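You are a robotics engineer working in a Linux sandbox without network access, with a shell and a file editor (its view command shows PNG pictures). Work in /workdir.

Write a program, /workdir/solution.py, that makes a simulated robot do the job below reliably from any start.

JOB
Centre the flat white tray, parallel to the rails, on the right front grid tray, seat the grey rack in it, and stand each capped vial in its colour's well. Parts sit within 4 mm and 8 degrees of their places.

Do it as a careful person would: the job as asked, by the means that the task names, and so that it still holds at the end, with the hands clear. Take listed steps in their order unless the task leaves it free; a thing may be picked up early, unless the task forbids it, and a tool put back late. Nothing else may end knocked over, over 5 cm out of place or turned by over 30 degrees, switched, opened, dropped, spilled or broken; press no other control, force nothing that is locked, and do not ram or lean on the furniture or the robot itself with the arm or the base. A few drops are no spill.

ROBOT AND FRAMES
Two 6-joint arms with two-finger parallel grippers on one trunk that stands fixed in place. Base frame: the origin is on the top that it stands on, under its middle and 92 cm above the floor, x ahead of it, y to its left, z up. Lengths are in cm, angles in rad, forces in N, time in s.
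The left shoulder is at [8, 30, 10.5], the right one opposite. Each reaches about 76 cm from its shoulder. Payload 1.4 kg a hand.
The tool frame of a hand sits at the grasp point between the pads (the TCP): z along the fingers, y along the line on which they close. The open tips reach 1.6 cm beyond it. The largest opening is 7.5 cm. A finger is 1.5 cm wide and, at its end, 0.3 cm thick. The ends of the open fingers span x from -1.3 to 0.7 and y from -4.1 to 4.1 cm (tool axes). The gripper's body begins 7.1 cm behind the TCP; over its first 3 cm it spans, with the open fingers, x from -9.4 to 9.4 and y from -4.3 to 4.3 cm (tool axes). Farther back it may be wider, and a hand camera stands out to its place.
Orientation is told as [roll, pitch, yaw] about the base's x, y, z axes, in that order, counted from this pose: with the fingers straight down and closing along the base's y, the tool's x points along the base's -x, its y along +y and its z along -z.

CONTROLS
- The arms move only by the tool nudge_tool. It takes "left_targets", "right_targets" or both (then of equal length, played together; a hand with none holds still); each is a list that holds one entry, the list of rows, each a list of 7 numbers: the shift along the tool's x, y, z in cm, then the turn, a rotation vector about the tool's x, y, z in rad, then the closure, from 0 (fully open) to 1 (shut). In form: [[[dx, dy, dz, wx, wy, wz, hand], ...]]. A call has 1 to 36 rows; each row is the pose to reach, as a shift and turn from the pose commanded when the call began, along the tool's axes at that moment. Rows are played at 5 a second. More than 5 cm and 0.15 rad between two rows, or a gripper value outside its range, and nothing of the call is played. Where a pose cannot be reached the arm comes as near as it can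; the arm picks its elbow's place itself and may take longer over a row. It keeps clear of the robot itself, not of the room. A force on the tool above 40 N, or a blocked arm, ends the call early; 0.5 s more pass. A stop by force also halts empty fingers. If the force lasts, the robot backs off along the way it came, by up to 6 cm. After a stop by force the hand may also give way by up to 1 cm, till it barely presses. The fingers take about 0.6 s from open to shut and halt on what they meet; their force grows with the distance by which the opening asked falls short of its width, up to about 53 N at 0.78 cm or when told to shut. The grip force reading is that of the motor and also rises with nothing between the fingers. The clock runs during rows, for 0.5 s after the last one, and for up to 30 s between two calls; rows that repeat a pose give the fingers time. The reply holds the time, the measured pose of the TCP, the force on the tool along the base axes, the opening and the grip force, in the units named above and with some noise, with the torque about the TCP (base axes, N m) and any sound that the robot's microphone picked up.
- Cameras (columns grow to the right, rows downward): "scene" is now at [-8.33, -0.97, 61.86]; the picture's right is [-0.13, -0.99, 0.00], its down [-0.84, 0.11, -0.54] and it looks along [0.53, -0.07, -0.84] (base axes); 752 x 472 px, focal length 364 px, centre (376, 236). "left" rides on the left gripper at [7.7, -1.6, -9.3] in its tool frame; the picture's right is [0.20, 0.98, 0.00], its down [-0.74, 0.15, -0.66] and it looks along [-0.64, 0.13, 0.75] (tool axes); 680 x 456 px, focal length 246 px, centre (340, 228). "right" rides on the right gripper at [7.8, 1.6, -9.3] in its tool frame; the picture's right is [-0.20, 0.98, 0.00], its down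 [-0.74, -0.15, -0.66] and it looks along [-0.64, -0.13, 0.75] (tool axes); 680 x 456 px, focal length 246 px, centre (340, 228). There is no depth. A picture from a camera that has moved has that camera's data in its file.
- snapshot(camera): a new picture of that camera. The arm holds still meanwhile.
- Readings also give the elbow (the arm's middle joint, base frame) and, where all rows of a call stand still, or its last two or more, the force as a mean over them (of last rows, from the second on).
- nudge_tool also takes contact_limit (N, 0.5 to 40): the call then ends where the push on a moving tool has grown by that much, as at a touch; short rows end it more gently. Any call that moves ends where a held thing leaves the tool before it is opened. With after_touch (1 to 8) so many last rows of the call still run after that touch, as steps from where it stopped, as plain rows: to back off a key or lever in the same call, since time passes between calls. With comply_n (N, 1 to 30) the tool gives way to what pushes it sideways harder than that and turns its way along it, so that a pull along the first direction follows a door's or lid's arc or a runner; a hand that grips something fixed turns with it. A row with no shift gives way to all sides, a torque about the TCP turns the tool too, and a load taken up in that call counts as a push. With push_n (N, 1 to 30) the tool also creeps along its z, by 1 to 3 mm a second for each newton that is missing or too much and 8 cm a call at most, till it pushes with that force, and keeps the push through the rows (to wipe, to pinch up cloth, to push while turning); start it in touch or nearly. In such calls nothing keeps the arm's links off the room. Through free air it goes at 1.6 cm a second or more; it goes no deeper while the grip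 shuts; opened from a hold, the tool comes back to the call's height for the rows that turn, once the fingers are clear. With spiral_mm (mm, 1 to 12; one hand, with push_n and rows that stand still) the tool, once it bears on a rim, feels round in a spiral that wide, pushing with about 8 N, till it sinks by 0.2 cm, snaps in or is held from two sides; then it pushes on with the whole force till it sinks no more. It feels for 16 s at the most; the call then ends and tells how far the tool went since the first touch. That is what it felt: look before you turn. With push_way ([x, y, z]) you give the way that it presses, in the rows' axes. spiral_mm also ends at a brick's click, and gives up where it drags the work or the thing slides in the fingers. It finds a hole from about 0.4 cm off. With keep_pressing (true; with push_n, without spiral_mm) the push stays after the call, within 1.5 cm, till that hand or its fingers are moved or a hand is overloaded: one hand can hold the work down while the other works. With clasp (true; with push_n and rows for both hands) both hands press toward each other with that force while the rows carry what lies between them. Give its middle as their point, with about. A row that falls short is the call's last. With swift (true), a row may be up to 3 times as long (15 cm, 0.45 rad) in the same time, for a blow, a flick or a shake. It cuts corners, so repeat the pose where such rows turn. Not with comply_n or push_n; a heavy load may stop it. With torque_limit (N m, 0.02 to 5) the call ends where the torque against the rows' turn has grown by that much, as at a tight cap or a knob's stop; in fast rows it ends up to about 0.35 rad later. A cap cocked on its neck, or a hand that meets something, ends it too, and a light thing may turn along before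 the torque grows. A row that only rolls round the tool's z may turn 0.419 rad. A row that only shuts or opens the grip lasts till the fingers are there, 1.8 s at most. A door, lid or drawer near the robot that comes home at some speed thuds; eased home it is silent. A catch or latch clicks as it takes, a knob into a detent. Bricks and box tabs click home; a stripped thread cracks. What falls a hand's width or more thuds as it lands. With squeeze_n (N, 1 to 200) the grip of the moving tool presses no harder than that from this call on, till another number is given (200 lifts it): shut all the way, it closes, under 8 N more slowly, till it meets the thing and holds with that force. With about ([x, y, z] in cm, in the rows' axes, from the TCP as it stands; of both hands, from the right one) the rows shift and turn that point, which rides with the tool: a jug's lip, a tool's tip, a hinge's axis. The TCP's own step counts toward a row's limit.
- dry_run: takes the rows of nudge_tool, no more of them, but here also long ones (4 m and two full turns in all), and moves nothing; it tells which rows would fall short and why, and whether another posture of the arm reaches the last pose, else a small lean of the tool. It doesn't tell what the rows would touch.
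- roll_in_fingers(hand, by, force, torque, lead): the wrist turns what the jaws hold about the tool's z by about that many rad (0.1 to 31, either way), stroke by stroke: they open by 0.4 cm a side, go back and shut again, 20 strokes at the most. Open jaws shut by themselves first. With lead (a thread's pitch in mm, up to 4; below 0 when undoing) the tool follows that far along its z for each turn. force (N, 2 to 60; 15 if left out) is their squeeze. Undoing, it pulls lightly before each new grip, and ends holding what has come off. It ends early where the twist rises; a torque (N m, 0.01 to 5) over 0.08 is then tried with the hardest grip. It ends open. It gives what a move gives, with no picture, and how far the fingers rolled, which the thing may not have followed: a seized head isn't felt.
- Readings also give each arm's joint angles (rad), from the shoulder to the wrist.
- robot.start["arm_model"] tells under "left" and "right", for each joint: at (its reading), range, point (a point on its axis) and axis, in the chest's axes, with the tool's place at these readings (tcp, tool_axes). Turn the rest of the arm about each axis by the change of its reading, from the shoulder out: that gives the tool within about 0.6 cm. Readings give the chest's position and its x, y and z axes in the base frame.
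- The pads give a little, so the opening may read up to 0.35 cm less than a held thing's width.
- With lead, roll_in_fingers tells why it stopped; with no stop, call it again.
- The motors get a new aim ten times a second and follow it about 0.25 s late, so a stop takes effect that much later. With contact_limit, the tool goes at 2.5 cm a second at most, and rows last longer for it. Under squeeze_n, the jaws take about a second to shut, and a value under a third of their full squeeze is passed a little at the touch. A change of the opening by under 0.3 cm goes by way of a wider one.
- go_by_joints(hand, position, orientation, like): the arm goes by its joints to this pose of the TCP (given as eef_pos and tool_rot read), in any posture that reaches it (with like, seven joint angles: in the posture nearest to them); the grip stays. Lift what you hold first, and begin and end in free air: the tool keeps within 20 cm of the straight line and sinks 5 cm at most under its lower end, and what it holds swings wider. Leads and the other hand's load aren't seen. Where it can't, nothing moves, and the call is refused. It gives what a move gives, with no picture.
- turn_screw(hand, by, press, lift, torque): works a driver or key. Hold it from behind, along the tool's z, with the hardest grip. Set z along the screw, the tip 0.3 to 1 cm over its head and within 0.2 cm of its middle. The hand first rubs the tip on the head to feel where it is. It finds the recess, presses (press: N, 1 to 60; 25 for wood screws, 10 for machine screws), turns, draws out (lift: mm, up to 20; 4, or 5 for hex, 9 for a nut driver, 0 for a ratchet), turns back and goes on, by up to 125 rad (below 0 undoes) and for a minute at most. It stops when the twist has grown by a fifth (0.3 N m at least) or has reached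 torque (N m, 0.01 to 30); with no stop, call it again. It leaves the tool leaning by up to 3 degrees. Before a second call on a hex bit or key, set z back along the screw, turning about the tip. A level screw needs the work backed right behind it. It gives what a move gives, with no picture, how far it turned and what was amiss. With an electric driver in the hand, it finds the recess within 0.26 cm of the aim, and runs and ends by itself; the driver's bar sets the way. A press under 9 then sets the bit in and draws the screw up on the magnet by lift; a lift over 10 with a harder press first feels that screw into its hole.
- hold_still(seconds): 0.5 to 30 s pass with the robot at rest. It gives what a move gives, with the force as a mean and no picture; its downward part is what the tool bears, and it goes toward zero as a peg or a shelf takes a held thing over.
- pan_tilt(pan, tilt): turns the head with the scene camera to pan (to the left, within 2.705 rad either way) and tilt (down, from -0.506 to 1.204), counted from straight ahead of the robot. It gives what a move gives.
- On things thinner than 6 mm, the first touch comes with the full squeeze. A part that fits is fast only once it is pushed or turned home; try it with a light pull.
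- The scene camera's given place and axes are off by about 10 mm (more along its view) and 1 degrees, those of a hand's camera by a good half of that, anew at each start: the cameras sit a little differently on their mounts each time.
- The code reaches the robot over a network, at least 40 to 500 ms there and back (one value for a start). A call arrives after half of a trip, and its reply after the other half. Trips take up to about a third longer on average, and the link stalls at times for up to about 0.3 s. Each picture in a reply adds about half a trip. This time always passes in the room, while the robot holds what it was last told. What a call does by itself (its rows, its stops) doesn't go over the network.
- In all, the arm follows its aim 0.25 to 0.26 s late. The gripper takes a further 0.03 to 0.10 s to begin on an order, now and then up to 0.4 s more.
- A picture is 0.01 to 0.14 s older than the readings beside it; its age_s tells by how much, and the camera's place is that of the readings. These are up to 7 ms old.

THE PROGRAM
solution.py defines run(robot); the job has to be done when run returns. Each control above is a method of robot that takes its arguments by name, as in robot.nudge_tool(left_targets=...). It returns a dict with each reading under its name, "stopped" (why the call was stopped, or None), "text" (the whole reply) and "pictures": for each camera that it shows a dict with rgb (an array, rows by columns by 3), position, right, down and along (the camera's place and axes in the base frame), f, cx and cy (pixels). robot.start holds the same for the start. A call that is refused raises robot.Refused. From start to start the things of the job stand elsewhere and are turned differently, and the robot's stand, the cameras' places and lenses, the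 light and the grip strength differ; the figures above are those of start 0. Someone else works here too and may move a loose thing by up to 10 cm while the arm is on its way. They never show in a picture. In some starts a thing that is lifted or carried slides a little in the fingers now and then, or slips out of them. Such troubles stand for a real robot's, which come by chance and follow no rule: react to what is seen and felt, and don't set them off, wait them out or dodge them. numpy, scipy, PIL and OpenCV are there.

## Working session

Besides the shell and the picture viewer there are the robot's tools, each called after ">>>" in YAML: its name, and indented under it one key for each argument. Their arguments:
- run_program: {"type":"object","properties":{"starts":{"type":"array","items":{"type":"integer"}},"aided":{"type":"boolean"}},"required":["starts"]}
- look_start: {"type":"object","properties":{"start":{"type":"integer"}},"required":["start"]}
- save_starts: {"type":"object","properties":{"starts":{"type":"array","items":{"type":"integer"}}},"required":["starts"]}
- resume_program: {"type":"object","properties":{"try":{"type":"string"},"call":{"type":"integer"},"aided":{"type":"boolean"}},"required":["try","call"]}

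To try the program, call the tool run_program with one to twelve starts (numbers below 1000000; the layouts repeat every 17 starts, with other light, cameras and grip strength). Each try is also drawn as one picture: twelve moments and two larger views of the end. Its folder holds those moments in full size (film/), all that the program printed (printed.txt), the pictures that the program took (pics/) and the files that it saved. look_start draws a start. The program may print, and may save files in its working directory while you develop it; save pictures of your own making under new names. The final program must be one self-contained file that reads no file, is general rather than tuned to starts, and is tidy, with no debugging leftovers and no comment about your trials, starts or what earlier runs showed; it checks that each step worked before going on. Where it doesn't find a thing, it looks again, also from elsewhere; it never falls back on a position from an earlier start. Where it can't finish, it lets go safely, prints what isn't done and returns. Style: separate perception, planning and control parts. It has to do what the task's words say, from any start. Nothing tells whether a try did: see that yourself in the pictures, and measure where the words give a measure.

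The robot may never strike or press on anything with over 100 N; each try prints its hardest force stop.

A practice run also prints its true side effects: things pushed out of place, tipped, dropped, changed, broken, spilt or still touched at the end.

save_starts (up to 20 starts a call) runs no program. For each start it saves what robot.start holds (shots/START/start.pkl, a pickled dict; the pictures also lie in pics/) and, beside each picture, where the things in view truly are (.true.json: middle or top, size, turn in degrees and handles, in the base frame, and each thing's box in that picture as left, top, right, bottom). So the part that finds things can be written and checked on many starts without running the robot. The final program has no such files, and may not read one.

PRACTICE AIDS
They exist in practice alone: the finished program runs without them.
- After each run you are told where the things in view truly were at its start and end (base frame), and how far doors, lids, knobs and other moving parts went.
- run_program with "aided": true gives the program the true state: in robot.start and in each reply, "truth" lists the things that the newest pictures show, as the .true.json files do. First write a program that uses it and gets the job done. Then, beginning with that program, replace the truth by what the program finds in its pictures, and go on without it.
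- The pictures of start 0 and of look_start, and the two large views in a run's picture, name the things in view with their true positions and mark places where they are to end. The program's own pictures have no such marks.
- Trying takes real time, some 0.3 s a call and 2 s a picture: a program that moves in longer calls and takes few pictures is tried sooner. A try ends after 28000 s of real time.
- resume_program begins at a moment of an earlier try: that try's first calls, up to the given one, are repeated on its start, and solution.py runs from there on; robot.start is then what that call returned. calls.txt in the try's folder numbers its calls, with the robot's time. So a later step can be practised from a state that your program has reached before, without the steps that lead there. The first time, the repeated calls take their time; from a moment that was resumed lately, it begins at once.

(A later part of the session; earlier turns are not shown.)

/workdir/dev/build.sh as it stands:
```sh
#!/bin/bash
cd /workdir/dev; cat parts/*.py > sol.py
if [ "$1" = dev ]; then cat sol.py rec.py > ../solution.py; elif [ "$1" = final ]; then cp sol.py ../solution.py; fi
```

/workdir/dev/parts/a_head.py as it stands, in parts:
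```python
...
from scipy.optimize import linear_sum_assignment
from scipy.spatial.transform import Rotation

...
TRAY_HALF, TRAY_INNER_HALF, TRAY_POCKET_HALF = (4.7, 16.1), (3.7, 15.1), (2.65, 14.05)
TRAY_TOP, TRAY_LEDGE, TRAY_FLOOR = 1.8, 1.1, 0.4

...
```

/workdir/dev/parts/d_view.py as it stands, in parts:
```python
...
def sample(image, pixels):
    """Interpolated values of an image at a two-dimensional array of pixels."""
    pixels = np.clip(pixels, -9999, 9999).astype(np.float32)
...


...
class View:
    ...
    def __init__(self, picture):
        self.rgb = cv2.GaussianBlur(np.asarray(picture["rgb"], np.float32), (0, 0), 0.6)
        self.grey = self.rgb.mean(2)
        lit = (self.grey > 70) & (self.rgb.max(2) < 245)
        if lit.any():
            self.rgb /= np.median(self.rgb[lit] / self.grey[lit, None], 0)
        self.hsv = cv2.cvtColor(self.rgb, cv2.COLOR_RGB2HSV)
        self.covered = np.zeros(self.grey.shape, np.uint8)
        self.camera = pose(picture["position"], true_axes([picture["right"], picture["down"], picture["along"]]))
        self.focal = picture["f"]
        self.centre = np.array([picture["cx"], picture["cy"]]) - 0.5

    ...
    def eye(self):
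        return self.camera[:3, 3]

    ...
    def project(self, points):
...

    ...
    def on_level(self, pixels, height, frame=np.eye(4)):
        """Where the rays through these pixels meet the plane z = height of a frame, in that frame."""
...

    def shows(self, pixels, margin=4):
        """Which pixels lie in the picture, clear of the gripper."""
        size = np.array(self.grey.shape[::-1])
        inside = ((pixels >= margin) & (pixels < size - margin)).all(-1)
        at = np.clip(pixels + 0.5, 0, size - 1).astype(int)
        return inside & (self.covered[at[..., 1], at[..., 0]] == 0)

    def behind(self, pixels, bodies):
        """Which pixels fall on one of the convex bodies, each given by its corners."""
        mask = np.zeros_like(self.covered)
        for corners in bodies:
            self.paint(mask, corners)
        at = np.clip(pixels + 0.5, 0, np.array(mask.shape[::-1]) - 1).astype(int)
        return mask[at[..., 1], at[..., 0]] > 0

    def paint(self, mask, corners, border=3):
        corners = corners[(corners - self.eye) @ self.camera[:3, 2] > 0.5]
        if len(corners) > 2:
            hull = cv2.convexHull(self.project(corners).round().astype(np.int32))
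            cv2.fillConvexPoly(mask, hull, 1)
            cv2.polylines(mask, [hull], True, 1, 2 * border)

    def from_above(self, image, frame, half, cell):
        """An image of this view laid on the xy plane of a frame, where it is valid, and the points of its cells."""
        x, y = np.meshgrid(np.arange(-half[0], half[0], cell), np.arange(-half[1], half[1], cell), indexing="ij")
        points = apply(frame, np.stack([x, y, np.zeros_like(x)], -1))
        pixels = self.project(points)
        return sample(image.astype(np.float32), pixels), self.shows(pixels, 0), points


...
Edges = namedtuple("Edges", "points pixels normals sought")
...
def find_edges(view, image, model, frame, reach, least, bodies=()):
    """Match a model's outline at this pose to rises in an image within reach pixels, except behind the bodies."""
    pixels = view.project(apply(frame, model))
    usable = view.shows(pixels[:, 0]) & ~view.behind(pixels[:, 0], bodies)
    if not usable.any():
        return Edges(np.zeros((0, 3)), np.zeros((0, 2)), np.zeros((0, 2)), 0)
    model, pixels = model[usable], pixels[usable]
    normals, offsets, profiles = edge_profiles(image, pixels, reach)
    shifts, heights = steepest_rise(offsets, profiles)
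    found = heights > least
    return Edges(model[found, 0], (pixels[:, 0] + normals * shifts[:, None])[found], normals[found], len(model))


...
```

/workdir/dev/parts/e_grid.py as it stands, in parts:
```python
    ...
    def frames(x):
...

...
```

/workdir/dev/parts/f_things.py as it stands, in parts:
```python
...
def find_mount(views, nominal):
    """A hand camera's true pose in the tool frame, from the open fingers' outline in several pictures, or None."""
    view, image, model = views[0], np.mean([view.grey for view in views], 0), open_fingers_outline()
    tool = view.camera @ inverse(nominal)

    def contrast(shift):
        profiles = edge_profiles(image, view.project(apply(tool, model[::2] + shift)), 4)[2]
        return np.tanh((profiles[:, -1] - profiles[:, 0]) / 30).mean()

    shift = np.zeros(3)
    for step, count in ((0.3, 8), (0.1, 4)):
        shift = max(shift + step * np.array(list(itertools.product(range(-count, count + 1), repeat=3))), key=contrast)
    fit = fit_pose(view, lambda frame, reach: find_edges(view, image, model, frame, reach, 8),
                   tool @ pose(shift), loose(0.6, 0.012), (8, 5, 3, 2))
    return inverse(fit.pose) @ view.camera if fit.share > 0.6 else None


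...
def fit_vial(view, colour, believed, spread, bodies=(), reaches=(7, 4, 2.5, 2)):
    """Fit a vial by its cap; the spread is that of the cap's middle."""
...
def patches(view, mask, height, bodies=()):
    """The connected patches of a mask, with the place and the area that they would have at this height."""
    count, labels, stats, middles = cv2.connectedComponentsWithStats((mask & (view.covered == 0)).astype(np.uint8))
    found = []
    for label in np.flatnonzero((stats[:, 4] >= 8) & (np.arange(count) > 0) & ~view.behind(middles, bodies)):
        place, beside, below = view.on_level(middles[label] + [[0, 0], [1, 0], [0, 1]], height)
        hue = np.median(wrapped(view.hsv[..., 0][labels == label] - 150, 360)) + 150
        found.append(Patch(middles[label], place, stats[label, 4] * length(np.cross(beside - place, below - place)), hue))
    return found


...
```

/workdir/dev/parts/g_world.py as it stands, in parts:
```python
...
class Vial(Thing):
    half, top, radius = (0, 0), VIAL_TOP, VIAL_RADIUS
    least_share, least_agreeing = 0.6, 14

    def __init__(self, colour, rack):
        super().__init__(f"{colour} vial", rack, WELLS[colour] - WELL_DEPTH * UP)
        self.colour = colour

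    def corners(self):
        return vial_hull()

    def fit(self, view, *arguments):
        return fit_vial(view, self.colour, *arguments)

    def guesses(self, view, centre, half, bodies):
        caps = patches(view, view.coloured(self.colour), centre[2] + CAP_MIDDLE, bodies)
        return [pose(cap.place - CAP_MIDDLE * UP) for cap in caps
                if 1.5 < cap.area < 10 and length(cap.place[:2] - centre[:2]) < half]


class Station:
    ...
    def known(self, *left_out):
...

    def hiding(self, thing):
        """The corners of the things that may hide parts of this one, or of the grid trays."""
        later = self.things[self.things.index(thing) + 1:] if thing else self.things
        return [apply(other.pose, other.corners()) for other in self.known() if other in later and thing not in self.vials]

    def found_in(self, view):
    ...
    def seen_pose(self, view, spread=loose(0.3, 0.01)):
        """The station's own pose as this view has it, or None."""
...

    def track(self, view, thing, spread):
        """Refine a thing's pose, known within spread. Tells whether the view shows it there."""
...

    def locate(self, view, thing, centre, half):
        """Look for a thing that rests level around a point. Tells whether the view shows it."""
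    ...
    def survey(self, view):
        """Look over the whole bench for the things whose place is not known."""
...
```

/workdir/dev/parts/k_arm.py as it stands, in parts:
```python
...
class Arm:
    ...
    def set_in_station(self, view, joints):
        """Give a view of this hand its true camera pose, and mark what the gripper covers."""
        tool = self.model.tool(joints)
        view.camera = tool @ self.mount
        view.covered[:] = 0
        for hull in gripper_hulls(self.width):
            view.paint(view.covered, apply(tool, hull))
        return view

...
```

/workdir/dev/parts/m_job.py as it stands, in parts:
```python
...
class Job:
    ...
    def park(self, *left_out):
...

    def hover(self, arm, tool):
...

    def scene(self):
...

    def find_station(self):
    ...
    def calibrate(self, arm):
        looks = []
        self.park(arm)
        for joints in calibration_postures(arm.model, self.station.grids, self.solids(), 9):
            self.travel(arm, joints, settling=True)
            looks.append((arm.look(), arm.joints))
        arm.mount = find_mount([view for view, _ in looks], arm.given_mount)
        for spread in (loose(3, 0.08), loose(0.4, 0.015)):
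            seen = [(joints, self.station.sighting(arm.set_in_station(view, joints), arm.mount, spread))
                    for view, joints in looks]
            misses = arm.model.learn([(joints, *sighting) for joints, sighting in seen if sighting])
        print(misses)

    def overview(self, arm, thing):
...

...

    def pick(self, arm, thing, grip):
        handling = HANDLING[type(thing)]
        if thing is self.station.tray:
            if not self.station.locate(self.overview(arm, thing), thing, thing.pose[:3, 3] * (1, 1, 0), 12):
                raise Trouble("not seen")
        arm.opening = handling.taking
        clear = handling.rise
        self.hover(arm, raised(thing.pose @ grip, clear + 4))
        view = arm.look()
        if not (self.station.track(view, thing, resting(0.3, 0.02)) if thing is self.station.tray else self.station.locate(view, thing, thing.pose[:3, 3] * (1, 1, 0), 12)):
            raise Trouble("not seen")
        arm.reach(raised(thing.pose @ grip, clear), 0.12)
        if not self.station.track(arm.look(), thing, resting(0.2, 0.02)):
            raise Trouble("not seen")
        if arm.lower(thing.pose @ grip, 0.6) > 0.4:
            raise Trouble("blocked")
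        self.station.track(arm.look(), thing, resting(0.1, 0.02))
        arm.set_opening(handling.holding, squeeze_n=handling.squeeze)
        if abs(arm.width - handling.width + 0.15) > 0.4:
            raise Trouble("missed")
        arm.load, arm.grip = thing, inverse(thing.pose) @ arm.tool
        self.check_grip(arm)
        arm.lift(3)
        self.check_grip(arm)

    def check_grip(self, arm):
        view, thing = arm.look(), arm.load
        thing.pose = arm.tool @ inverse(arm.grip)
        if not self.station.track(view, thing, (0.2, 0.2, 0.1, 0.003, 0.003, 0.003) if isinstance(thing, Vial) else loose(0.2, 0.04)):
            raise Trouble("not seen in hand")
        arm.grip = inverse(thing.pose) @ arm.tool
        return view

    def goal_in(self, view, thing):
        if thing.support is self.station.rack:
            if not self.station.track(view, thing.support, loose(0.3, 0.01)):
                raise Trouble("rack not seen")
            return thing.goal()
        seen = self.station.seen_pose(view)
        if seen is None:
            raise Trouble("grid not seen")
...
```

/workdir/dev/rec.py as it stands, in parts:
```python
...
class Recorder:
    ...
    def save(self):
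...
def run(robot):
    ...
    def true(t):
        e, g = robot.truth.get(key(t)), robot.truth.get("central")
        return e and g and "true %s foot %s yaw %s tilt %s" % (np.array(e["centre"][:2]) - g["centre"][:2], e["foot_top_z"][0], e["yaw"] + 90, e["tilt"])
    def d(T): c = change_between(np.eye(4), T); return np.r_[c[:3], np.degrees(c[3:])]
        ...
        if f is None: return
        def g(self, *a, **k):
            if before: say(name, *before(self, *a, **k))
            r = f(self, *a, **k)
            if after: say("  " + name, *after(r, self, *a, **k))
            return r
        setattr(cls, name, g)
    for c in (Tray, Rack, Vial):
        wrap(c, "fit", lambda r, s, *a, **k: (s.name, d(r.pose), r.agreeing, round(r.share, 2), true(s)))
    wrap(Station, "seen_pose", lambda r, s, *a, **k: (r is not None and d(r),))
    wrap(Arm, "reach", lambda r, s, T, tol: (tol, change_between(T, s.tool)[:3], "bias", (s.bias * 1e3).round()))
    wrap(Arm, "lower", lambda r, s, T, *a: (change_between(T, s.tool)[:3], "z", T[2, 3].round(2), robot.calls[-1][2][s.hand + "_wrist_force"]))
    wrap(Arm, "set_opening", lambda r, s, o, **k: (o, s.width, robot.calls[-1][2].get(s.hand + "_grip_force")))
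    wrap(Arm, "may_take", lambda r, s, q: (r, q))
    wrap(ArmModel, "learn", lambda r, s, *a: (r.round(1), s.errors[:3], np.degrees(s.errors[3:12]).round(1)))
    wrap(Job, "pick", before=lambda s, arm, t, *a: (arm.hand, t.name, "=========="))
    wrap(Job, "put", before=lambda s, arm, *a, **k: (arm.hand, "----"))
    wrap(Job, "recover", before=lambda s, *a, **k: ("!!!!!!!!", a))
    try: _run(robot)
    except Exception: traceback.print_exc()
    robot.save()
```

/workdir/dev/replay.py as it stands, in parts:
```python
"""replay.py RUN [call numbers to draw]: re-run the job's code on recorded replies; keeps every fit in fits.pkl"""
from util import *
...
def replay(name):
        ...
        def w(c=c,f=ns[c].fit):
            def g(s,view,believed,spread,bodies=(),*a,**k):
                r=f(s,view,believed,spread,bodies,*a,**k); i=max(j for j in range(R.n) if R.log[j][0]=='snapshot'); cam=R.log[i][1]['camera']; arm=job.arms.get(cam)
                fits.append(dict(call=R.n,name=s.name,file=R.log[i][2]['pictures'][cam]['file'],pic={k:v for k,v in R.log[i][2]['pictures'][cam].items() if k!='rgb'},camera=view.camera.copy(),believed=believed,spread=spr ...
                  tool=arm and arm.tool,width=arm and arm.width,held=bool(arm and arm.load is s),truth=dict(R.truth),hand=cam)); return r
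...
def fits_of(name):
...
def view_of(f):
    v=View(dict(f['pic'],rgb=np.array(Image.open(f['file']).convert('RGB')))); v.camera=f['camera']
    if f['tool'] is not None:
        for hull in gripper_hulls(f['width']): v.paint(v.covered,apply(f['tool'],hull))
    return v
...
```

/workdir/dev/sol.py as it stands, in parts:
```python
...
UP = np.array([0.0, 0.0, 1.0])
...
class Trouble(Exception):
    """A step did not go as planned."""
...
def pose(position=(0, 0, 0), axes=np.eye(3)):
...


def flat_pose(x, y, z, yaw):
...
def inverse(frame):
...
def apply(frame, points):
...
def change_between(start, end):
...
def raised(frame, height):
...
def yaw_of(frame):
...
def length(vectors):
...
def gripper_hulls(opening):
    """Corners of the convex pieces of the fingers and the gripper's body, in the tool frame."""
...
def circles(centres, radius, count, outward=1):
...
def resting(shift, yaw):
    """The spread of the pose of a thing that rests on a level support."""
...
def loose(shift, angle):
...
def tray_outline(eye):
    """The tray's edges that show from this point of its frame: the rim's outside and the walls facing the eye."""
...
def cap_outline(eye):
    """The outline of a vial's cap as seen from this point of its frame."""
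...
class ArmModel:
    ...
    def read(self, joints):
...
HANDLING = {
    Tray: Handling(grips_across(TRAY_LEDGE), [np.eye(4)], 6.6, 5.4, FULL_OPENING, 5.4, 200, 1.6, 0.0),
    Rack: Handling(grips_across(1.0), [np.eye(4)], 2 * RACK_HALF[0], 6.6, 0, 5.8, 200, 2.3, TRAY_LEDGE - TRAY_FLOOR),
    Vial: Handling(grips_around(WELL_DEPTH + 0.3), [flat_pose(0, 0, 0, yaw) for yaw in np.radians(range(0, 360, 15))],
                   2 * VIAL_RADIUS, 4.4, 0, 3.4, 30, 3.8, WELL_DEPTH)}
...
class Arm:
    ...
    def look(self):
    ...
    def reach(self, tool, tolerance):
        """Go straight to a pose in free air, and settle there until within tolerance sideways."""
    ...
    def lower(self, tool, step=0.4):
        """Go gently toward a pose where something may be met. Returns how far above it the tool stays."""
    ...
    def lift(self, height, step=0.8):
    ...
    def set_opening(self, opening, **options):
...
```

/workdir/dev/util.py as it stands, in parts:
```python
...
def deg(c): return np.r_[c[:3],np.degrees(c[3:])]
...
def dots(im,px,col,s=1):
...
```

View /workdir/pics/a.png

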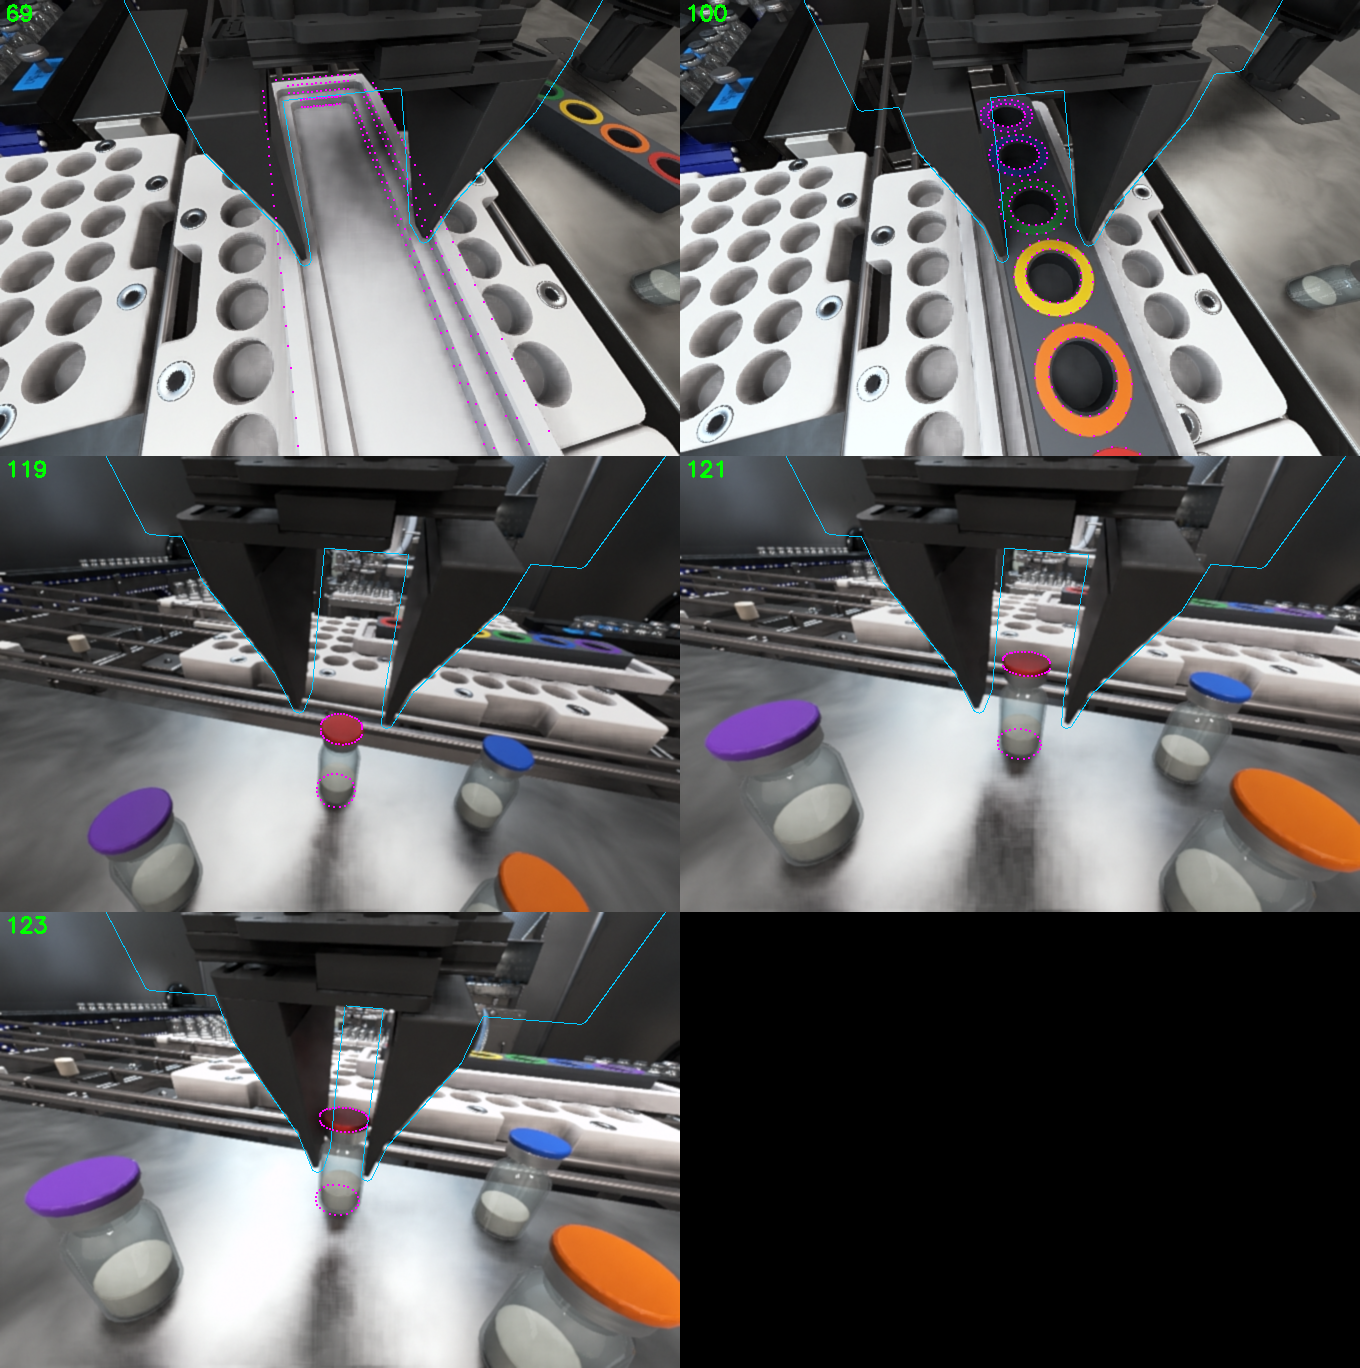

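```bash
cd /workdir/dev; python - <<'E'
def sub(p,*pairs):
    s=open(p).read()
    for a,b in zip(pairs[::2],pairs[1::2]):
        assert s.count(a)==1,(p,a,s.count(a)); s=s.replace(a,b)
    open(p,'w').write(s)
open('ed.py','w').write('''def sub(p,*pairs):
    p='/workdir/dev/'+p
    s=open(p).read()
    for a,b in zip(pairs[::2],pairs[1::2]):
        assert s.count(a)==1,(p,a,s.count(a)); s=s.replace(a,b)
    open(p,'w').write(s)
''')
sub('parts/a_head.py',"from scipy.spatial.transform","from scipy.spatial import ConvexHull\nfrom scipy.spatial.transform","1.8, 1.1, 0.4","1.8, 1.1, 0.48")
sub('parts/d_view.py',
"""        self.covered = np.zeros(self.grey.shape, np.uint8)
""","""        self.gripper, self.covered = [], np.zeros(self.grey.shape, np.uint8)
""",
'''    def shows(self, pixels, margin=4):
        """Which pixels lie in the picture, clear of the gripper."""
        size = np.array(self.grey.shape[::-1])
        inside = ((pixels >= margin) & (pixels < size - margin)).all(-1)
        at = np.clip(pixels + 0.5, 0, size - 1).astype(int)
        return inside & (self.covered[at[..., 1], at[..., 0]] == 0)

    def behind(self, pixels, bodies):
        """Which pixels fall on one of the convex bodies, each given by its corners."""
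        mask = np.zeros_like(self.covered)
        for corners in bodies:
            self.paint(mask, corners)
        at = np.clip(pixels + 0.5, 0, np.array(mask.shape[::-1]) - 1).astype(int)
        return mask[at[..., 1], at[..., 0]] > 0

    def paint(self, mask, corners, border=3):
        corners = corners[(corners - self.eye) @ self.camera[:3, 2] > 0.5]
        if len(corners) > 2:
            hull = cv2.convexHull(self.project(corners).round().astype(np.int32))
            cv2.fillConvexPoly(mask, hull, 1)
            cv2.polylines(mask, [hull], True, 1, 2 * border)
''','''    def frames(self, pixels, margin):
        """Which pixels lie in the picture."""
        return ((pixels >= margin) & (pixels < np.array(self.grey.shape[::-1]) - margin)).all(-1)

    def hides(self, points, bodies):
        """Which points lie in or behind one of the convex bodies, each given by its corners."""
        hidden = np.zeros(len(points), bool)
        for faces in (ConvexHull(corners).equations for corners in bodies):
            rates = (points - self.eye) @ faces[:, :3].T + 1e-12
            shares = (0.12 - faces @ np.r_[self.eye, 1]) / rates
            hidden |= np.where(rates < 0, shares, 0).max(1) < np.where(rates > 0, shares, 1).min(1)
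        return hidden

    def shows(self, points, bodies=()):
        """Which points lie in the picture, hidden neither by the gripper nor by these bodies."""
        return self.frames(self.project(points), 4) & ~self.hides(points, self.gripper + list(bodies))

    def set_gripper(self, bodies):
        self.gripper, self.covered = bodies, np.zeros_like(self.covered)
        for corners in bodies:
            ahead = corners[(corners - self.eye) @ self.camera[:3, 2] > 0.5]
            cv2.fillConvexPoly(self.covered, cv2.convexHull(self.project(ahead).round().astype(np.int32)), 1)
        self.covered = cv2.dilate(self.covered, np.ones((7, 7)))
''',
"return sample(image.astype(np.float32), pixels), self.shows(pixels, 0), points",
"valid = self.frames(pixels, 0) & (sample(self.covered, pixels) == 0)\n        return sample(image.astype(np.float32), pixels), valid, points",
'''    pixels = view.project(apply(frame, model))
    usable = view.shows(pixels[:, 0]) & ~view.behind(pixels[:, 0], bodies)
    if not usable.any():
        return Edges(np.zeros((0, 3)), np.zeros((0, 2)), np.zeros((0, 2)), 0)
    model, pixels = model[usable], pixels[usable]
''','''    model = model[view.shows(apply(frame, model[:, 0]), bodies)]
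    if not len(model):
        return Edges(np.zeros((0, 3)), np.zeros((0, 2)), np.zeros((0, 2)), 0)
    pixels = view.project(apply(frame, model))
''')
sub('parts/f_things.py',
'''    count, labels, stats, middles = cv2.connectedComponentsWithStats((mask & (view.covered == 0)).astype(np.uint8))
    found = []
    for label in np.flatnonzero((stats[:, 4] >= 8) & (np.arange(count) > 0) & ~view.behind(middles, bodies)):
''','''    count, labels, stats, middles = cv2.connectedComponentsWithStats(mask.astype(np.uint8))
    found = []
    for label in np.flatnonzero((stats[:, 4] >= 8) & (np.arange(count) > 0) & view.shows(view.on_level(middles, 0), bodies)):
''','''"""The connected patches of a mask, with the place''','''"""A mask's patches beside the bodies, with the place''')
sub('parts/k_arm.py',
'''        view.covered[:] = 0
        for hull in gripper_hulls(self.width):
            view.paint(view.covered, apply(tool, hull))
''','''        view.set_gripper([apply(tool, hull) for hull in gripper_hulls(self.width)])
''')
sub('parts/e_grid.py',"""    tool = view.camera @ inverse(nominal)
""","""    tool = view.camera @ inverse(nominal)
    view.set_gripper([])
""")
sub('parts/g_world.py','''        later = self.things[self.things.index(thing) + 1:] if thing else self.things
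        return [apply(other.pose, other.corners()) for other in self.known() if other in later and thing not in self.vials]
''','''        return [apply(other.pose, other.corners()) for other in self.known(thing)]
''')
sub('replay.py',"""        for hull in gripper_hulls(f['width']): v.paint(v.covered,apply(f['tool'],hull))""","""        v.set_gripper([apply(f['tool'],hull) for hull in gripper_hulls(f['width'])])""")
E
bash build.sh; cat > t23.py <<'E'
from replay import *
for f in fits_of(sys.argv[1]):
    v=view_of(f); t=time.time()
    n=f['name']
    r=(fit_tray if 'tray' in n else fit_rack if 'rack' in n else lambda v,*a: fit_vial(v,n.split()[0],*a))(v,f['believed'],f['spread'],f['bodies'])
    if f['call']>55: print(f['call'],n,deg(change_between(np.eye(4),r.pose)),r.agreeing,round(r.share,2),'was',f['pose'][:3,3],round(f['share'],2),round(time.time()-t,2))
E
python t23.py 011
```

```text
Traceback (most recent call last):
  File "<stdin>", line 89, in <module>
  File "<stdin>", line 4, in sub
AssertionError: ('parts/e_grid.py', '    tool = view.camera @ inverse(nominal)\n', 0)
Traceback (most recent call last):
  File "/workdir/dev/t23.py", line 3, in <module>
    v=view_of(f); t=time.time()
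  File "/workdir/dev/replay.py", line 40, in view_of
    for hull in gripper_hulls(f['width']): v.paint(v.covered,apply(f['tool'],hull))
                                           ^^^^^^^
AttributeError: 'View' object has no attribute 'paint'. Did you mean: 'tint'?
```

```bash
cd /workdir/dev; python - <<'E'
from ed import sub
sub('parts/f_things.py',"""    tool = view.camera @ inverse(nominal)
""","""    tool = view.camera @ inverse(nominal)
    view.set_gripper([])
""")
sub('parts/g_world.py','''        later = self.things[self.things.index(thing) + 1:] if thing else self.things
        return [apply(other.pose, other.corners()) for other in self.known() if other in later and thing not in self.vials]
''','''        return [apply(other.pose, other.corners()) for other in self.known(thing)]
''')
sub('replay.py',"""        for hull in gripper_hulls(f['width']): v.paint(v.covered,apply(f['tool'],hull))""","""        v.set_gripper([apply(f['tool'],hull) for hull in gripper_hulls(f['width'])])""")
E
bash build.sh; python t23.py 011
```

```text
56 white tray [ -0.13 -29.46  -0.04  -0.12  -0.43  -0.31] 75 0.5 was [ -0.12 -29.49  -0.03] 0.55 0.02
58 white tray [ -0.17 -29.32  -0.01  -0.25  -1.36  -0.29] 80 0.5 was [ -0.16 -29.38  -0.01] 0.57 0.02
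60 white tray [ -0.61 -29.32   1.83  -0.39  -0.34  -0.25] 84 0.53 was [ -0.61 -29.35   1.82] 0.57 0.02
62 white tray [-0.31 -0.4   4.28 -1.29  0.99  0.06] 82 0.51 was [-0.31 -0.45  4.28] 0.59 0.02
69 white tray [ 0.24  0.26  3.43 -0.1  -0.16  0.12] 82 0.51 was [0.25 0.24 3.44] 0.54 0.02
77 white tray [ 0.21  0.33  3.04  0.27  0.1  -0.43] 87 0.54 was [0.21 0.31 3.05] 0.57 0.02
83 white tray [ 0.06 -0.17  2.73  0.23 -0.21 -0.46] 334 0.95 was [ 0.07 -0.17  2.74] 0.96 0.02
86 grey rack [-25.66 -13.55   0.18   0.01   0.05  16.82] 300 1.0 was [-25.66 -13.55   0.18] 1.0 0.05
88 grey rack [-25.45 -13.54   0.21   0.02   0.12  16.81] 286 1.0 was [-25.45 -13.54   0.21] 1.0 0.05
90 grey rack [-25.34 -13.53   0.15   0.11   0.21  16.79] 256 1.0 was [-25.34 -13.53   0.15] 1.0 0.04
92 grey rack [-25.48 -13.57   0.15   0.04   0.32  16.66] 237 1.0 was [-25.48 -13.57   0.15] 1.0 0.04
94 grey rack [-25.7  -13.68   3.06  -0.3    0.46  16.71] 237 1.0 was [-25.7  -13.68   3.06] 1.0 0.04
96 grey rack [-0.19 -0.57  4.74 -1.17 -0.44 -0.3 ] 213 0.87 was [-0.19 -0.57  4.74] 0.84 0.04
100 grey rack [ 0.14  0.06  4.38  0.56 -0.07 -0.64] 257 1.0 was [0.14 0.06 4.38] 1.0 0.04
105 grey rack [ 0.29  0.05  3.33  0.11 -0.32 -0.42] 257 1.0 was [0.3  0.05 3.33] 1.0 0.05
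111 grey rack [ 0.2  -0.12  3.34  0.04 -0.25 -0.37] 336 1.0 was [ 0.2  -0.12  3.34] 1.0 0.04
117 red vial [-21.05  14.24  -0.02   0.01  -0.01   0.  ] 40 1.0 was [-21.05  14.24  -0.02] 1.0 0.01
119 red vial [-21.13  14.2   -0.07   0.02  -0.07  -0.  ] 40 1.0 was [-21.13  14.2   -0.07] 1.0 0.01
121 red vial [-21.11  14.23  -0.08   0.08  -0.2   -0.  ] 34 0.85 was [-21.11  14.23  -0.08] 0.85 0.01
123 red vial [-21.09  14.23  -0.06   0.07  -0.22  -0.  ] 17 0.61 was [-21.13  14.36  -0.06] 0.54 0.01
```

```bash
cd /workdir/dev; cat > t24.py <<'E'
from replay import *
F=fits_of(sys.argv[1]); ims=[]
for c in map(int,sys.argv[2:]):
    f=[f for f in F if f['call']==c][-1]; v=view_of(f); P=f['pose']; eye=apply(inverse(P),v.eye)
    if 'vial' in f['name']:
        u,w=v.project(apply(P,2.6*UP)).astype(int); s=4; r=(45,75); m=np.r_[cap_outline(eye),circles([0,0,0],1.25,24),circles([0,0,1.2],1.08,24)]
    else:
        u,w=v.project(apply(P,[0,5,1])).astype(int); s=2; r=(150,100); m=tray_outline(eye)
    u=np.clip(u,r[0],680-r[0]); w=np.clip(w,r[1],456-r[1])
    im=cv2.resize(v.rgb[w-r[1]:w+r[1],u-r[0]:u+r[0]],None,fx=s,fy=s,interpolation=cv2.INTER_CUBIC)
    dots(im,v.project(apply(P,m[:,0]))-(u-r[0],w-r[1]),(255,0,255),s); ims.append(np.clip(im,0,255)[::-1,::-1])
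h=max(i.shape[0] for i in ims); save([np.hstack([np.pad(i,((0,h-i.shape[0]),(0,0),(0,0))) for i in ims])],1)
E
python t24.py 011 56 121 123
```

```text
(no output)
```

View /workdir/pics/a.png

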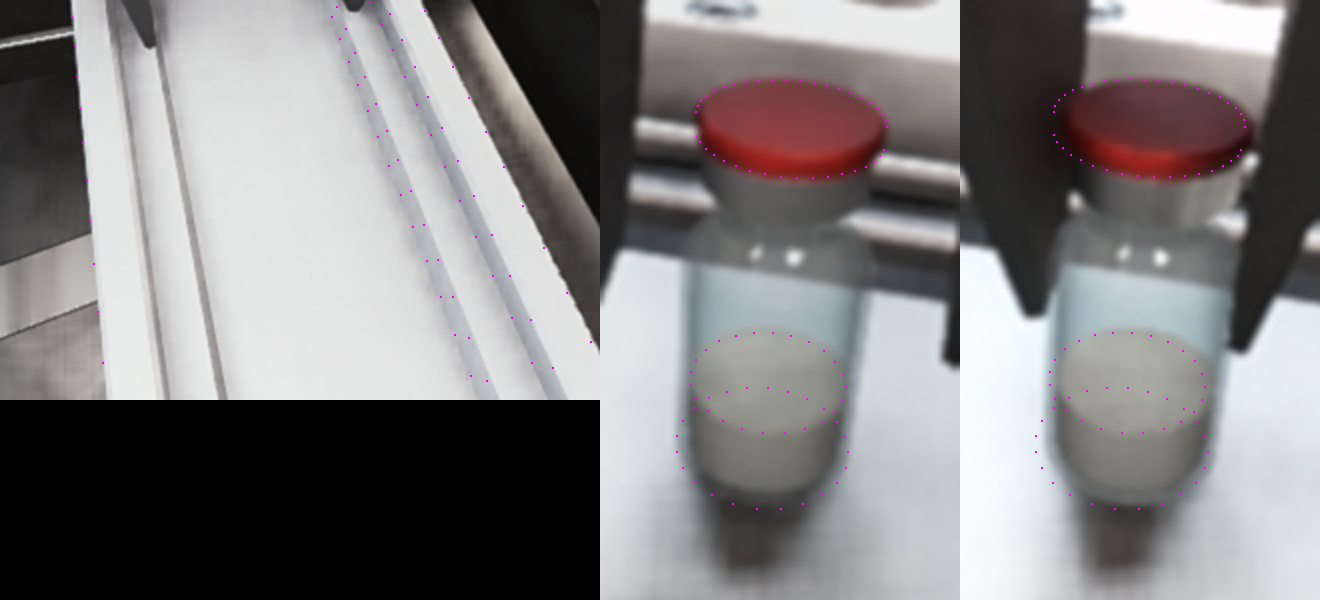

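```bash
cd /workdir/dev; python - <<'E'
from ed import sub
sub('parts/g_world.py',"least_share, least_agreeing = 0.6, 14","least_agreeing = 12")
s=open('parts/m_job.py').read()
i=s.index("    def pick(self")
s=s[:i].replace("        print(misses)\n","")+'''    def pick(self, arm, thing, grip):
        handling = HANDLING[type(thing)]
        if thing is self.station.tray:
            if not self.station.locate(self.overview(arm, thing), thing, thing.pose[:3, 3] * (1, 1, 0), 12):
                raise Trouble("not seen")
        arm.opening = handling.taking
        clear = handling.rise
        self.hover(arm, raised(thing.pose @ grip, clear + 4))
        view, before = arm.look(), thing.pose
        if not (self.station.track(view, thing, resting(0.3, 0.02)) if thing is self.station.tray else self.station.locate(view, thing, thing.pose[:3, 3] * (1, 1, 0), 12)):
            raise Trouble("not seen")
        if length(thing.pose[:2, 3] - before[:2, 3]) > 1.5:
            raise Trouble("moved")
        arm.reach(raised(thing.pose @ grip, clear), 0.12)
        if not self.station.track(arm.look(), thing, resting(0.2, 0.02)):
            raise Trouble("not seen")
        if arm.lower(thing.pose @ grip, 0.6) > 0.4:
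            raise Trouble("blocked")
        self.station.track(arm.look(), thing, resting(0.1, 0.02))
        arm.set_opening(handling.holding, squeeze_n=handling.squeeze)
        if abs(arm.width - handling.width + 0.15) > 0.4:
            raise Trouble("missed")
        held = inverse(arm.tool) @ thing.pose
        held[1, 3] -= apply(held, grip[:3, 3])[1]
        arm.load, arm.grip = thing, inverse(held)
        self.check_grip(arm)
        arm.lift(3)
        self.check_grip(arm)

    def check_grip(self, arm):
        view, thing = arm.look(), arm.load
        thing.pose = arm.tool @ inverse(arm.grip)
        if isinstance(thing, Vial):
            spin = flat_pose(0, 0, 0, yaw_of(arm.grip))
            thing.pose = thing.pose @ spin
            seen = self.station.track(view, thing, (0.1, 0.005, 0.1, 0.003, 0.003, 0.003))
            thing.pose = thing.pose @ inverse(spin)
        else:
            seen = self.station.track(view, thing, loose(0.2, 0.04))
        if not seen:
            raise Trouble("not seen in hand")
        arm.grip = inverse(thing.pose) @ arm.tool
        return view

    def goal_in(self, view, thing):
        if thing.support is self.station.rack:
            if not self.station.track(view, thing.support, loose(0.3, 0.01)):
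                raise Trouble("rack not seen")
            return thing.goal()
        seen = self.station.seen_pose(view)
        if seen is None:
            raise Trouble("grid not seen")
        return seen @ thing.goal()

    def put(self, arm, spin, spot=None):
        thing = arm.load
        handling = HANDLING[type(thing)]
        goal, depth = (thing.goal(), handling.depth) if spot is None else (spot, 0)

        def tool_at(height):
            return raised(goal @ spin @ arm.grip, height)

        self.hover(arm, tool_at(depth + 2.5))
        for tolerance in (0.1, 0.05):
            view = self.check_grip(arm)
            goal = self.goal_in(view, thing) if spot is None else spot
            arm.reach(tool_at(depth + 0.6), tolerance)
        self.goal_in(self.check_grip(arm), thing)
        if depth > 1 and arm.lower(tool_at(depth - 0.8)) > 0.45:
            self.check_grip(arm)
            raise Trouble("blocked")
        arm.lower(tool_at(-0.2))
        self.check_grip(arm)
        arm.set_opening(handling.leaving)
        arm.load = None
        arm.lift(handling.rise + 0.5)
        if not isinstance(thing, Vial):
            view = self.overview(arm, thing)
            view.camera = inverse(self.station.seen_pose(view)) @ view.camera
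        else:
            view = arm.look()
        self.station.track(view, thing, resting(0.5, 0.02))
        thing.placed = True

    def recover(self, arm, thing, trouble):
        arm.look()
        if arm.load and abs(arm.width - HANDLING[type(thing)].width + 0.15) < 0.4:
            arm.lift(2)
            return
        arm.set_opening(HANDLING[type(thing)].taking)
        arm.lift(5)
        arm.look()
        if arm.load or "moved" not in str(trouble):
            arm.load, thing.pose = None, None
            self.park()
            self.station.survey(self.scene())

    def do(self):
        self.find_station()
        self.station.survey(self.scene())
        for arm in self.arms.values():
            self.calibrate(arm)
        for thing in self.station.things:
            arm = None
            for _ in range(4):
                try:
                    if not (arm and arm.load):
                        plan = thing.pose is not None and self.plan(thing, thing.goal(), (self.station.tray, self.station.rack))
                        if not plan:
                            break
                        arm = self.arms[plan.hand]
                        self.pick(arm, thing, plan.grip)
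                    self.put(arm, plan.spin)
                    break
                except Trouble as trouble:
                    print(thing.name, trouble)
                    self.recover(arm, thing, trouble)
            if arm and arm.load or not thing.placed and thing not in self.station.vials:
                return
        self.park()
        self.scene()


def run(robot):
    Job(robot).do()
'''
open('parts/m_job.py','w').write(s)
sub('rec.py','''"true %s foot %s yaw %s tilt %s" % (np.array(e["centre"][:2]) - g["centre"][:2], e["foot_top_z"][0], e["yaw"] + 90, e["tilt"])''',
 '''"T %s z%s f%s y%d t%s" % (np.array(e["centre"][:2]) - g["centre"][:2], e["centre"][2], e["foot_top_z"][0], e["yaw"] + 90, e["tilt"])''',
 '''(s.name, d(r.pose)''','''(s.name.split()[0], d(r.pose)''',
 '''("!!!!!!!!", a)''','''("!!!!!!!!", a[-1:])''')
E
bash build.sh dev
```

```text
(no output)
```

>>> run_program:
  starts: [2,3,4,7]
  aided: true

```text
start 2: the program ran to its end; ended at 318 s after 113 calls; force stops 0; side effects: none; picture: runs/012_start2/film.png
truly, at the start (base frame, cm): flat white tray middle [46.3, -37.0, 0.9], turned -90.0 degrees; grey sample rack middle [21.0, -21.2, 1.2], turned -73.0 degrees; green-capped vial middle [9.7, 9.7, 2.6], turned -121.0 degrees; red-capped vial middle [25.6, 6.6, 2.6], turned 57.0 degrees; purple-capped vial middle [19.0, 12.8, 2.6], turned -117.0 degrees; yellow-capped vial middle [13.7, 0.9, 2.6], turned -125.0 degrees; blue-capped vial middle [26.1, -2.0, 2.6], turned -105.0 degrees; orange-capped vial middle [19.7, -0.6, 2.6], turned -61.0 degrees; lane stop peg middle [37.0, 40.5, 0.8], slid to 0.0 (shut 0.0, open 2.5); left grid tray middle [46.6, 14.6, 1.4], turned -90.0 degrees; central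 grid tray middle [46.6, -7.6, 1.4], turned -90.0 degrees; glass vial middle [64.3, 33.1, 1.9], turned -151.0 degrees; glass vial middle [64.3, 36.3, 1.9], turned 172.0 degrees; glass vial middle [64.3, 39.6, 1.9], turned 135.0 degrees; glass vial middle [67.9, 33.1, 1.9], turned 71.0 degrees; glass vial middle [67.9, 36.3, 1.9], turned 34.0 degrees
truly, at the end (base frame, cm): flat white tray middle [46.7, -7.9, 3.7], turned -90.0 degrees; grey sample rack middle [46.2, -6.9, 5.1], turned -90.0 degrees; green-capped vial middle [9.7, 9.7, 2.6], turned -121.0 degrees; red-capped vial middle [25.6, 6.6, 2.6], turned 57.0 degrees; purple-capped vial middle [19.0, 12.8, 2.6], turned -117.0 degrees; yellow-capped vial middle [13.7, 0.9, 2.6], turned -125.0 degrees; blue-capped vial middle [26.1, -2.0, 2.6], turned -105.0 degrees; orange-capped vial middle [19.7, -0.6, 2.6], turned -61.0 degrees; central grid tray middle [46.7, -7.6, 1.4], turned -90.0 degrees; left grid tray middle [46.6, 14.6, 1.4], turned -90.0 degrees; lane stop peg middle [37.0, 40.5, 0.8], slid to 0.0 (shut 0.0, open 2.5); side grid tray middle [71.6, -12.9, -0.3], turned -90.0 degrees
truly, parts that move: lane stop peg slides from 0 (shut) to 25 (open) mm: 0 at the start, 0 to 0 on the way, 0 at the end; main switch turns from 0 (shut) to 60 (open) degrees: 60 at the start, 60 to 60 on the way, 60 at the end; infeed switch turns from 0 (shut) to 60 (open) degrees: 0 at the start, 0 to 0 on the way, 0 at the end; fill button slides from 0 (shut) to 4 (open) mm: -0 at the start, -0 to -0 on the way, -0 at the end; outfeed switch turns from 0 (shut) to 60 (open) degrees: 0 at the start, 0 to 0 on the way, 0 at the end; turntable switch turns from 0 (shut) to 60 (open) degrees: 0 at the start, 0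 to 0 on the way, 0 at the end
Traceback (most recent call last):
  File "solution.py", line 1369, in run
    try: _run(robot)
         ~~~~^^^^^^^
  File "solution.py", line 1315, in run
    Job(robot).do()
    ~~~~~~~~~~~~~^^
  File "solution.py", line 1303, in do
    self.put(arm, plan.spin)
    ~~~~~~~~^^^^^^^^^^^^^^^^
  File "solution.py", line 1354, in g
    r = f(self, *a, **k)
  File "solution.py", line 1269, in put
    view.camera = inverse(self.station.seen_pose(view)) @ view.camera
                  ~~~~~~~^^^^^^^^^^^^^^^^^^^^^^^^^^^^^^
  File "solution.py", line 78, in inverse
    return pose(-frame[:3, :3].T @ frame[:3, 3], frame[:3, :3].T)
                 ~~~~~^^^^^^^^
TypeError: 'NoneType' object is not subscriptable

start 3: the program ran to its end; ended at 414 s after 175 calls; force stops 0; side effects: sample orange is still touched; picture: runs/012_start3/film.png
truly, at the start (base frame, cm): flat white tray middle [46.3, -32.0, 0.9], turned -90.0 degrees; grey sample rack middle [19.0, -17.3, 1.2], turned -76.0 degrees; green-capped vial middle [22.5, 27.1, 2.6], turned -150.0 degrees; red-capped vial middle [27.3, 20.5, 2.6], turned -89.0 degrees; purple-capped vial middle [14.4, 5.9, 2.6], turned -65.0 degrees; yellow-capped vial middle [13.1, 0.9, 2.6], turned -61.0 degrees; blue-capped vial middle [26.0, 11.6, 2.6], turned -86.0 degrees; orange-capped vial middle [23.3, 0.8, 2.6], turned -91.0 degrees; left grid tray middle [46.6, 19.6, 1.4], turned -90.0 degrees; lane stop peg middle [37.0, 45.5, 0.8], slid to 0.0 (shut 0.0, open 2.5); main switch middle [25.2, -52.5, 7.1], turned to 60.0 degrees (shut 0.0, open 60.0); glass vial middle [64.3, 38.1, 1.9], turned -151.0 degrees; glass vial middle [64.3, 41.3, 1.9], turned 172.0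 degrees; central grid tray middle [46.6, -2.6, 1.4], turned -90.0 degrees; glass vial middle [64.3, 44.6, 1.9], turned 135.0 degrees; glass vial middle [67.9, 38.1, 1.9], turned 71.0 degrees
truly, at the end (base frame, cm): flat white tray middle [46.7, -2.6, 3.7], turned -90.0 degrees; grey sample rack middle [46.8, -2.6, 4.5], turned -90.0 degrees; green-capped vial middle [22.5, 27.1, 2.6], turned -150.0 degrees; red-capped vial middle [46.8, 8.7, 6.7], turned -120.0 degrees; purple-capped vial middle [14.4, 5.9, 2.6], turned -65.0 degrees; yellow-capped vial middle [13.1, 0.9, 2.6], turned -61.0 degrees; blue-capped vial middle [26.0, 11.6, 2.6], turned -86.0 degrees; orange-capped vial middle [46.8, 4.0, 13.0], turned 148.0 degrees; outfeed switch middle [17.8, -61.0, 7.1], turned to 0.0 degrees (shut 0.0, open 60.0); infeed switch middle [17.8, -52.5, 7.1], turned to 0.0 degrees (shut 0.0, open 60.0); central grid tray middle [46.7, -2.6, 1.4], turned -90.0 degrees; turntable switch middle [17.8, -69.4, 7.1], turned to 0.0 degrees (shut 0.0, open 60.0); fill button middle [25.2, -61.0, 6.8], slid to -0.0 (shut 0.0, open 0.4); main switch middle [25.2, -52.5, 7.1], turned to 60.0 degrees (shut 0.0, open 60.0); glass vial middle [6.0, -62.0, 2.4], turned -102.0 degrees; reset button middle [25.2, -69.4, 6.8], slid to -0.0 (shut 0.0, open 0.4)
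truly, parts that move: lane stop peg slides from 0 (shut) to 25 (open) mm: 0 at the start, 0 to 0 on the way, 0 at the end; main switch turns from 0 (shut) to 60 (open) degrees: 60 at the start, 60 to 60 on the way, 60 at the end; infeed switch turns from 0 (shut) to 60 (open) degrees: 0 at the start, 0 to 0 on the way, 0 at the end; fill button slides from 0 (shut) to 4 (open) mm: -0 at the start, -0 to -0 on the way, -0 at the end; outfeed switch turns from 0 (shut) to 60 (open) degrees: 0 at the start, 0 to 0 on the way, 0 at the end; turntable switch turns from 0 (shut) to 60 (open) degrees: 0 at the start, 0 to 0 on the way, 0 at the end; reset button slides from 0 (shut) to 4 (open) mm: -0 at the start, -0 to -0 on the way, -0 at the end
orange vial not seen in hand
orange vial not seen in hand
orange vial not seen in hand
orange vial not seen in hand

start 4: the program ran to its end; ended at 280 s after 84 calls; force stops 0; side effects: flat tray is still touched; picture: runs/012_start4/film.png
truly, at the start (base frame, cm): flat white tray middle [46.3, -32.0, 0.9], turned -90.0 degrees; grey sample rack middle [21.9, -24.0, 1.2], turned -87.0 degrees; green-capped vial middle [13.6, 17.7, 2.6], turned 117.0 degrees; red-capped vial middle [21.3, 27.3, 2.6], turned -74.0 degrees; purple-capped vial middle [25.2, 19.2, 2.6], turned -129.0 degrees; yellow-capped vial middle [16.3, 3.2, 2.6], turned 160.0 degrees; blue-capped vial middle [15.1, -5.0, 2.6], turned -89.0 degrees; orange-capped vial middle [25.6, 2.2, 2.6], turned -136.0 degrees; left grid tray middle [46.6, 19.6, 1.4], turned -90.0 degrees; lane stop peg middle [37.0, 45.5, 0.8], slid to 0.0 (shut 0.0, open 2.5); main switch middle [25.2, -52.5, 7.1], turned to 60.0 degrees (shut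 0.0, open 60.0); glass vial middle [64.3, 38.1, 1.9], turned -151.0 degrees; glass vial middle [64.3, 41.3, 1.9], turned 172.0 degrees; central grid tray middle [46.6, -2.6, 1.4], turned -90.0 degrees; glass vial middle [67.9, 38.1, 1.9], turned 71.0 degrees; infeed switch middle [17.8, -52.5, 7.1], turned to 0.0 degrees (shut 0.0, open 60.0)
truly, at the end (base frame, cm): flat white tray middle [46.9, -2.6, 4.4], turned -93.0 degrees; grey sample rack middle [21.9, -24.0, 1.2], turned -87.0 degrees; green-capped vial middle [13.6, 17.7, 2.6], turned 117.0 degrees; red-capped vial middle [21.3, 27.3, 2.6], turned -74.0 degrees; purple-capped vial middle [25.2, 19.2, 2.6], turned -129.0 degrees; yellow-capped vial middle [16.3, 3.2, 2.6], turned 160.0 degrees; blue-capped vial middle [15.1, -5.0, 2.6], turned -89.0 degrees; orange-capped vial middle [25.6, 2.2, 2.6], turned -136.0 degrees; central grid tray middle [46.7, -2.6, 1.4], turned -90.0 degrees; left grid tray middle [46.7, 19.6, 1.4], turned -90.0 degrees; side grid tray middle [71.6, -7.9, -0.3], turned -90.0 degrees; lane stop peg middle [37.0, 45.5, 0.8], slid to 0.0 (shut 0.0, open 2.5); glass vial middle [64.3, 38.1, 1.9], turned -151.0 degrees
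truly, parts that move: lane stop peg slides from 0 (shut) to 25 (open) mm: 0 at the start, 0 to 0 on the way, 0 at the end; main switch turns from 0 (shut) to 60 (open) degrees: 60 at the start, 60 to 60 on the way, 60 at the end; infeed switch turns from 0 (shut) to 60 (open) degrees: 0 at the start, 0 to 0 on the way, 0 at the end; fill button slides from 0 (shut) to 4 (open) mm: -0 at the start, -0 to -0 on the way, -0 at the end; outfeed switch turns from 0 (shut) to 60 (open) degrees: 0 at the start, 0 to 0 on the way, 0 at the end; turntable switch turns from 0 (shut) to 60 (open) degrees: 0 at the start, 0 to 0 on the way, 0 at the end; reset button slides from 0 (shut) to 4 (open) mm: -0 at the start, -0 to -0 on the way, -0 at the end
white tray grid not seen
white tray grid not seen
white tray grid not seen
white tray the right hand fell short of its aim

start 7: the program ran to its end; ended at 612 s after 246 calls; force stops 0; side effects: sample green is still touched; picture: runs/012_start7/film.png
truly, at the start (base frame, cm): flat white tray middle [46.3, -37.0, 0.9], turned -90.0 degrees; grey sample rack middle [23.6, -30.8, 1.2], turned -101.0 degrees; green-capped vial middle [13.4, 21.4, 2.6], turned -71.0 degrees; red-capped vial middle [16.2, 7.0, 2.6], turned 176.0 degrees; purple-capped vial middle [19.0, 14.5, 2.6], turned -102.0 degrees; yellow-capped vial middle [15.6, 2.2, 2.6], turned -93.0 degrees; blue-capped vial middle [25.5, -7.6, 2.6], turned -112.0 degrees; orange-capped vial middle [23.4, 6.0, 2.6], turned -1.0 degrees; lane stop peg middle [37.0, 40.5, 0.8], slid to 0.0 (shut 0.0, open 2.5); left grid tray middle [46.6, 14.6, 1.4], turned -90.0 degrees; central grid tray middle [46.6, -7.6, 1.4], turned -90.0 degrees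; glass vial middle [64.3, 33.1, 1.9], turned -151.0 degrees; glass vial middle [64.3, 36.3, 1.9], turned 172.0 degrees; glass vial middle [64.3, 39.6, 1.9], turned 135.0 degrees; glass vial middle [67.9, 33.1, 1.9], turned 71.0 degrees; glass vial middle [67.9, 36.3, 1.9], turned 34.0 degrees
truly, at the end (base frame, cm): flat white tray middle [46.7, -7.3, 3.7], turned -90.0 degrees; grey sample rack middle [46.8, -7.4, 4.5], turned -90.0 degrees; green-capped vial middle [46.6, -9.7, 12.7], turned -42.0 degrees; red-capped vial middle [46.7, 3.9, 6.7], turned -95.0 degrees; purple-capped vial middle [19.0, 14.5, 2.6], turned -102.0 degrees; yellow-capped vial middle [46.8, -5.1, 6.7], turned -79.0 degrees; blue-capped vial middle [25.5, -7.6, 2.6], turned -112.0 degrees; orange-capped vial middle [46.8, -0.6, 6.7], turned -2.0 degrees; central grid tray middle [46.7, -7.6, 1.4], turned -90.0 degrees; left grid tray middle [46.7, 14.6, 1.4], turned -90.0 degrees; side grid tray middle [71.6, -12.9, -0.3], turned -90.0 degrees; lane stop peg middle [37.0, 40.5, 0.8], slid to 0.0 (shut 0.0, open 2.5)
truly, parts that move: lane stop peg slides from 0 (shut) to 25 (open) mm: 0 at the start, 0 to 0 on the way, 0 at the end; main switch turns from 0 (shut) to 60 (open) degrees: 60 at the start, 60 to 60 on the way, 60 at the end; infeed switch turns from 0 (shut) to 60 (open) degrees: 0 at the start, 0 to 0 on the way, 0 at the end; fill button slides from 0 (shut) to 4 (open) mm: -0 at the start, -0 to -0 on the way, -0 at the end; outfeed switch turns from 0 (shut) to 60 (open) degrees: 0 at the start, 0 to 0 on the way, 0 at the end; turntable switch turns from 0 (shut) to 60 (open) degrees: 0 at the start, 0 to 0 on the way, 0 at the end
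green vial not seen in hand
green vial not seen in hand
green vial not seen in hand
green vial not seen in hand
```

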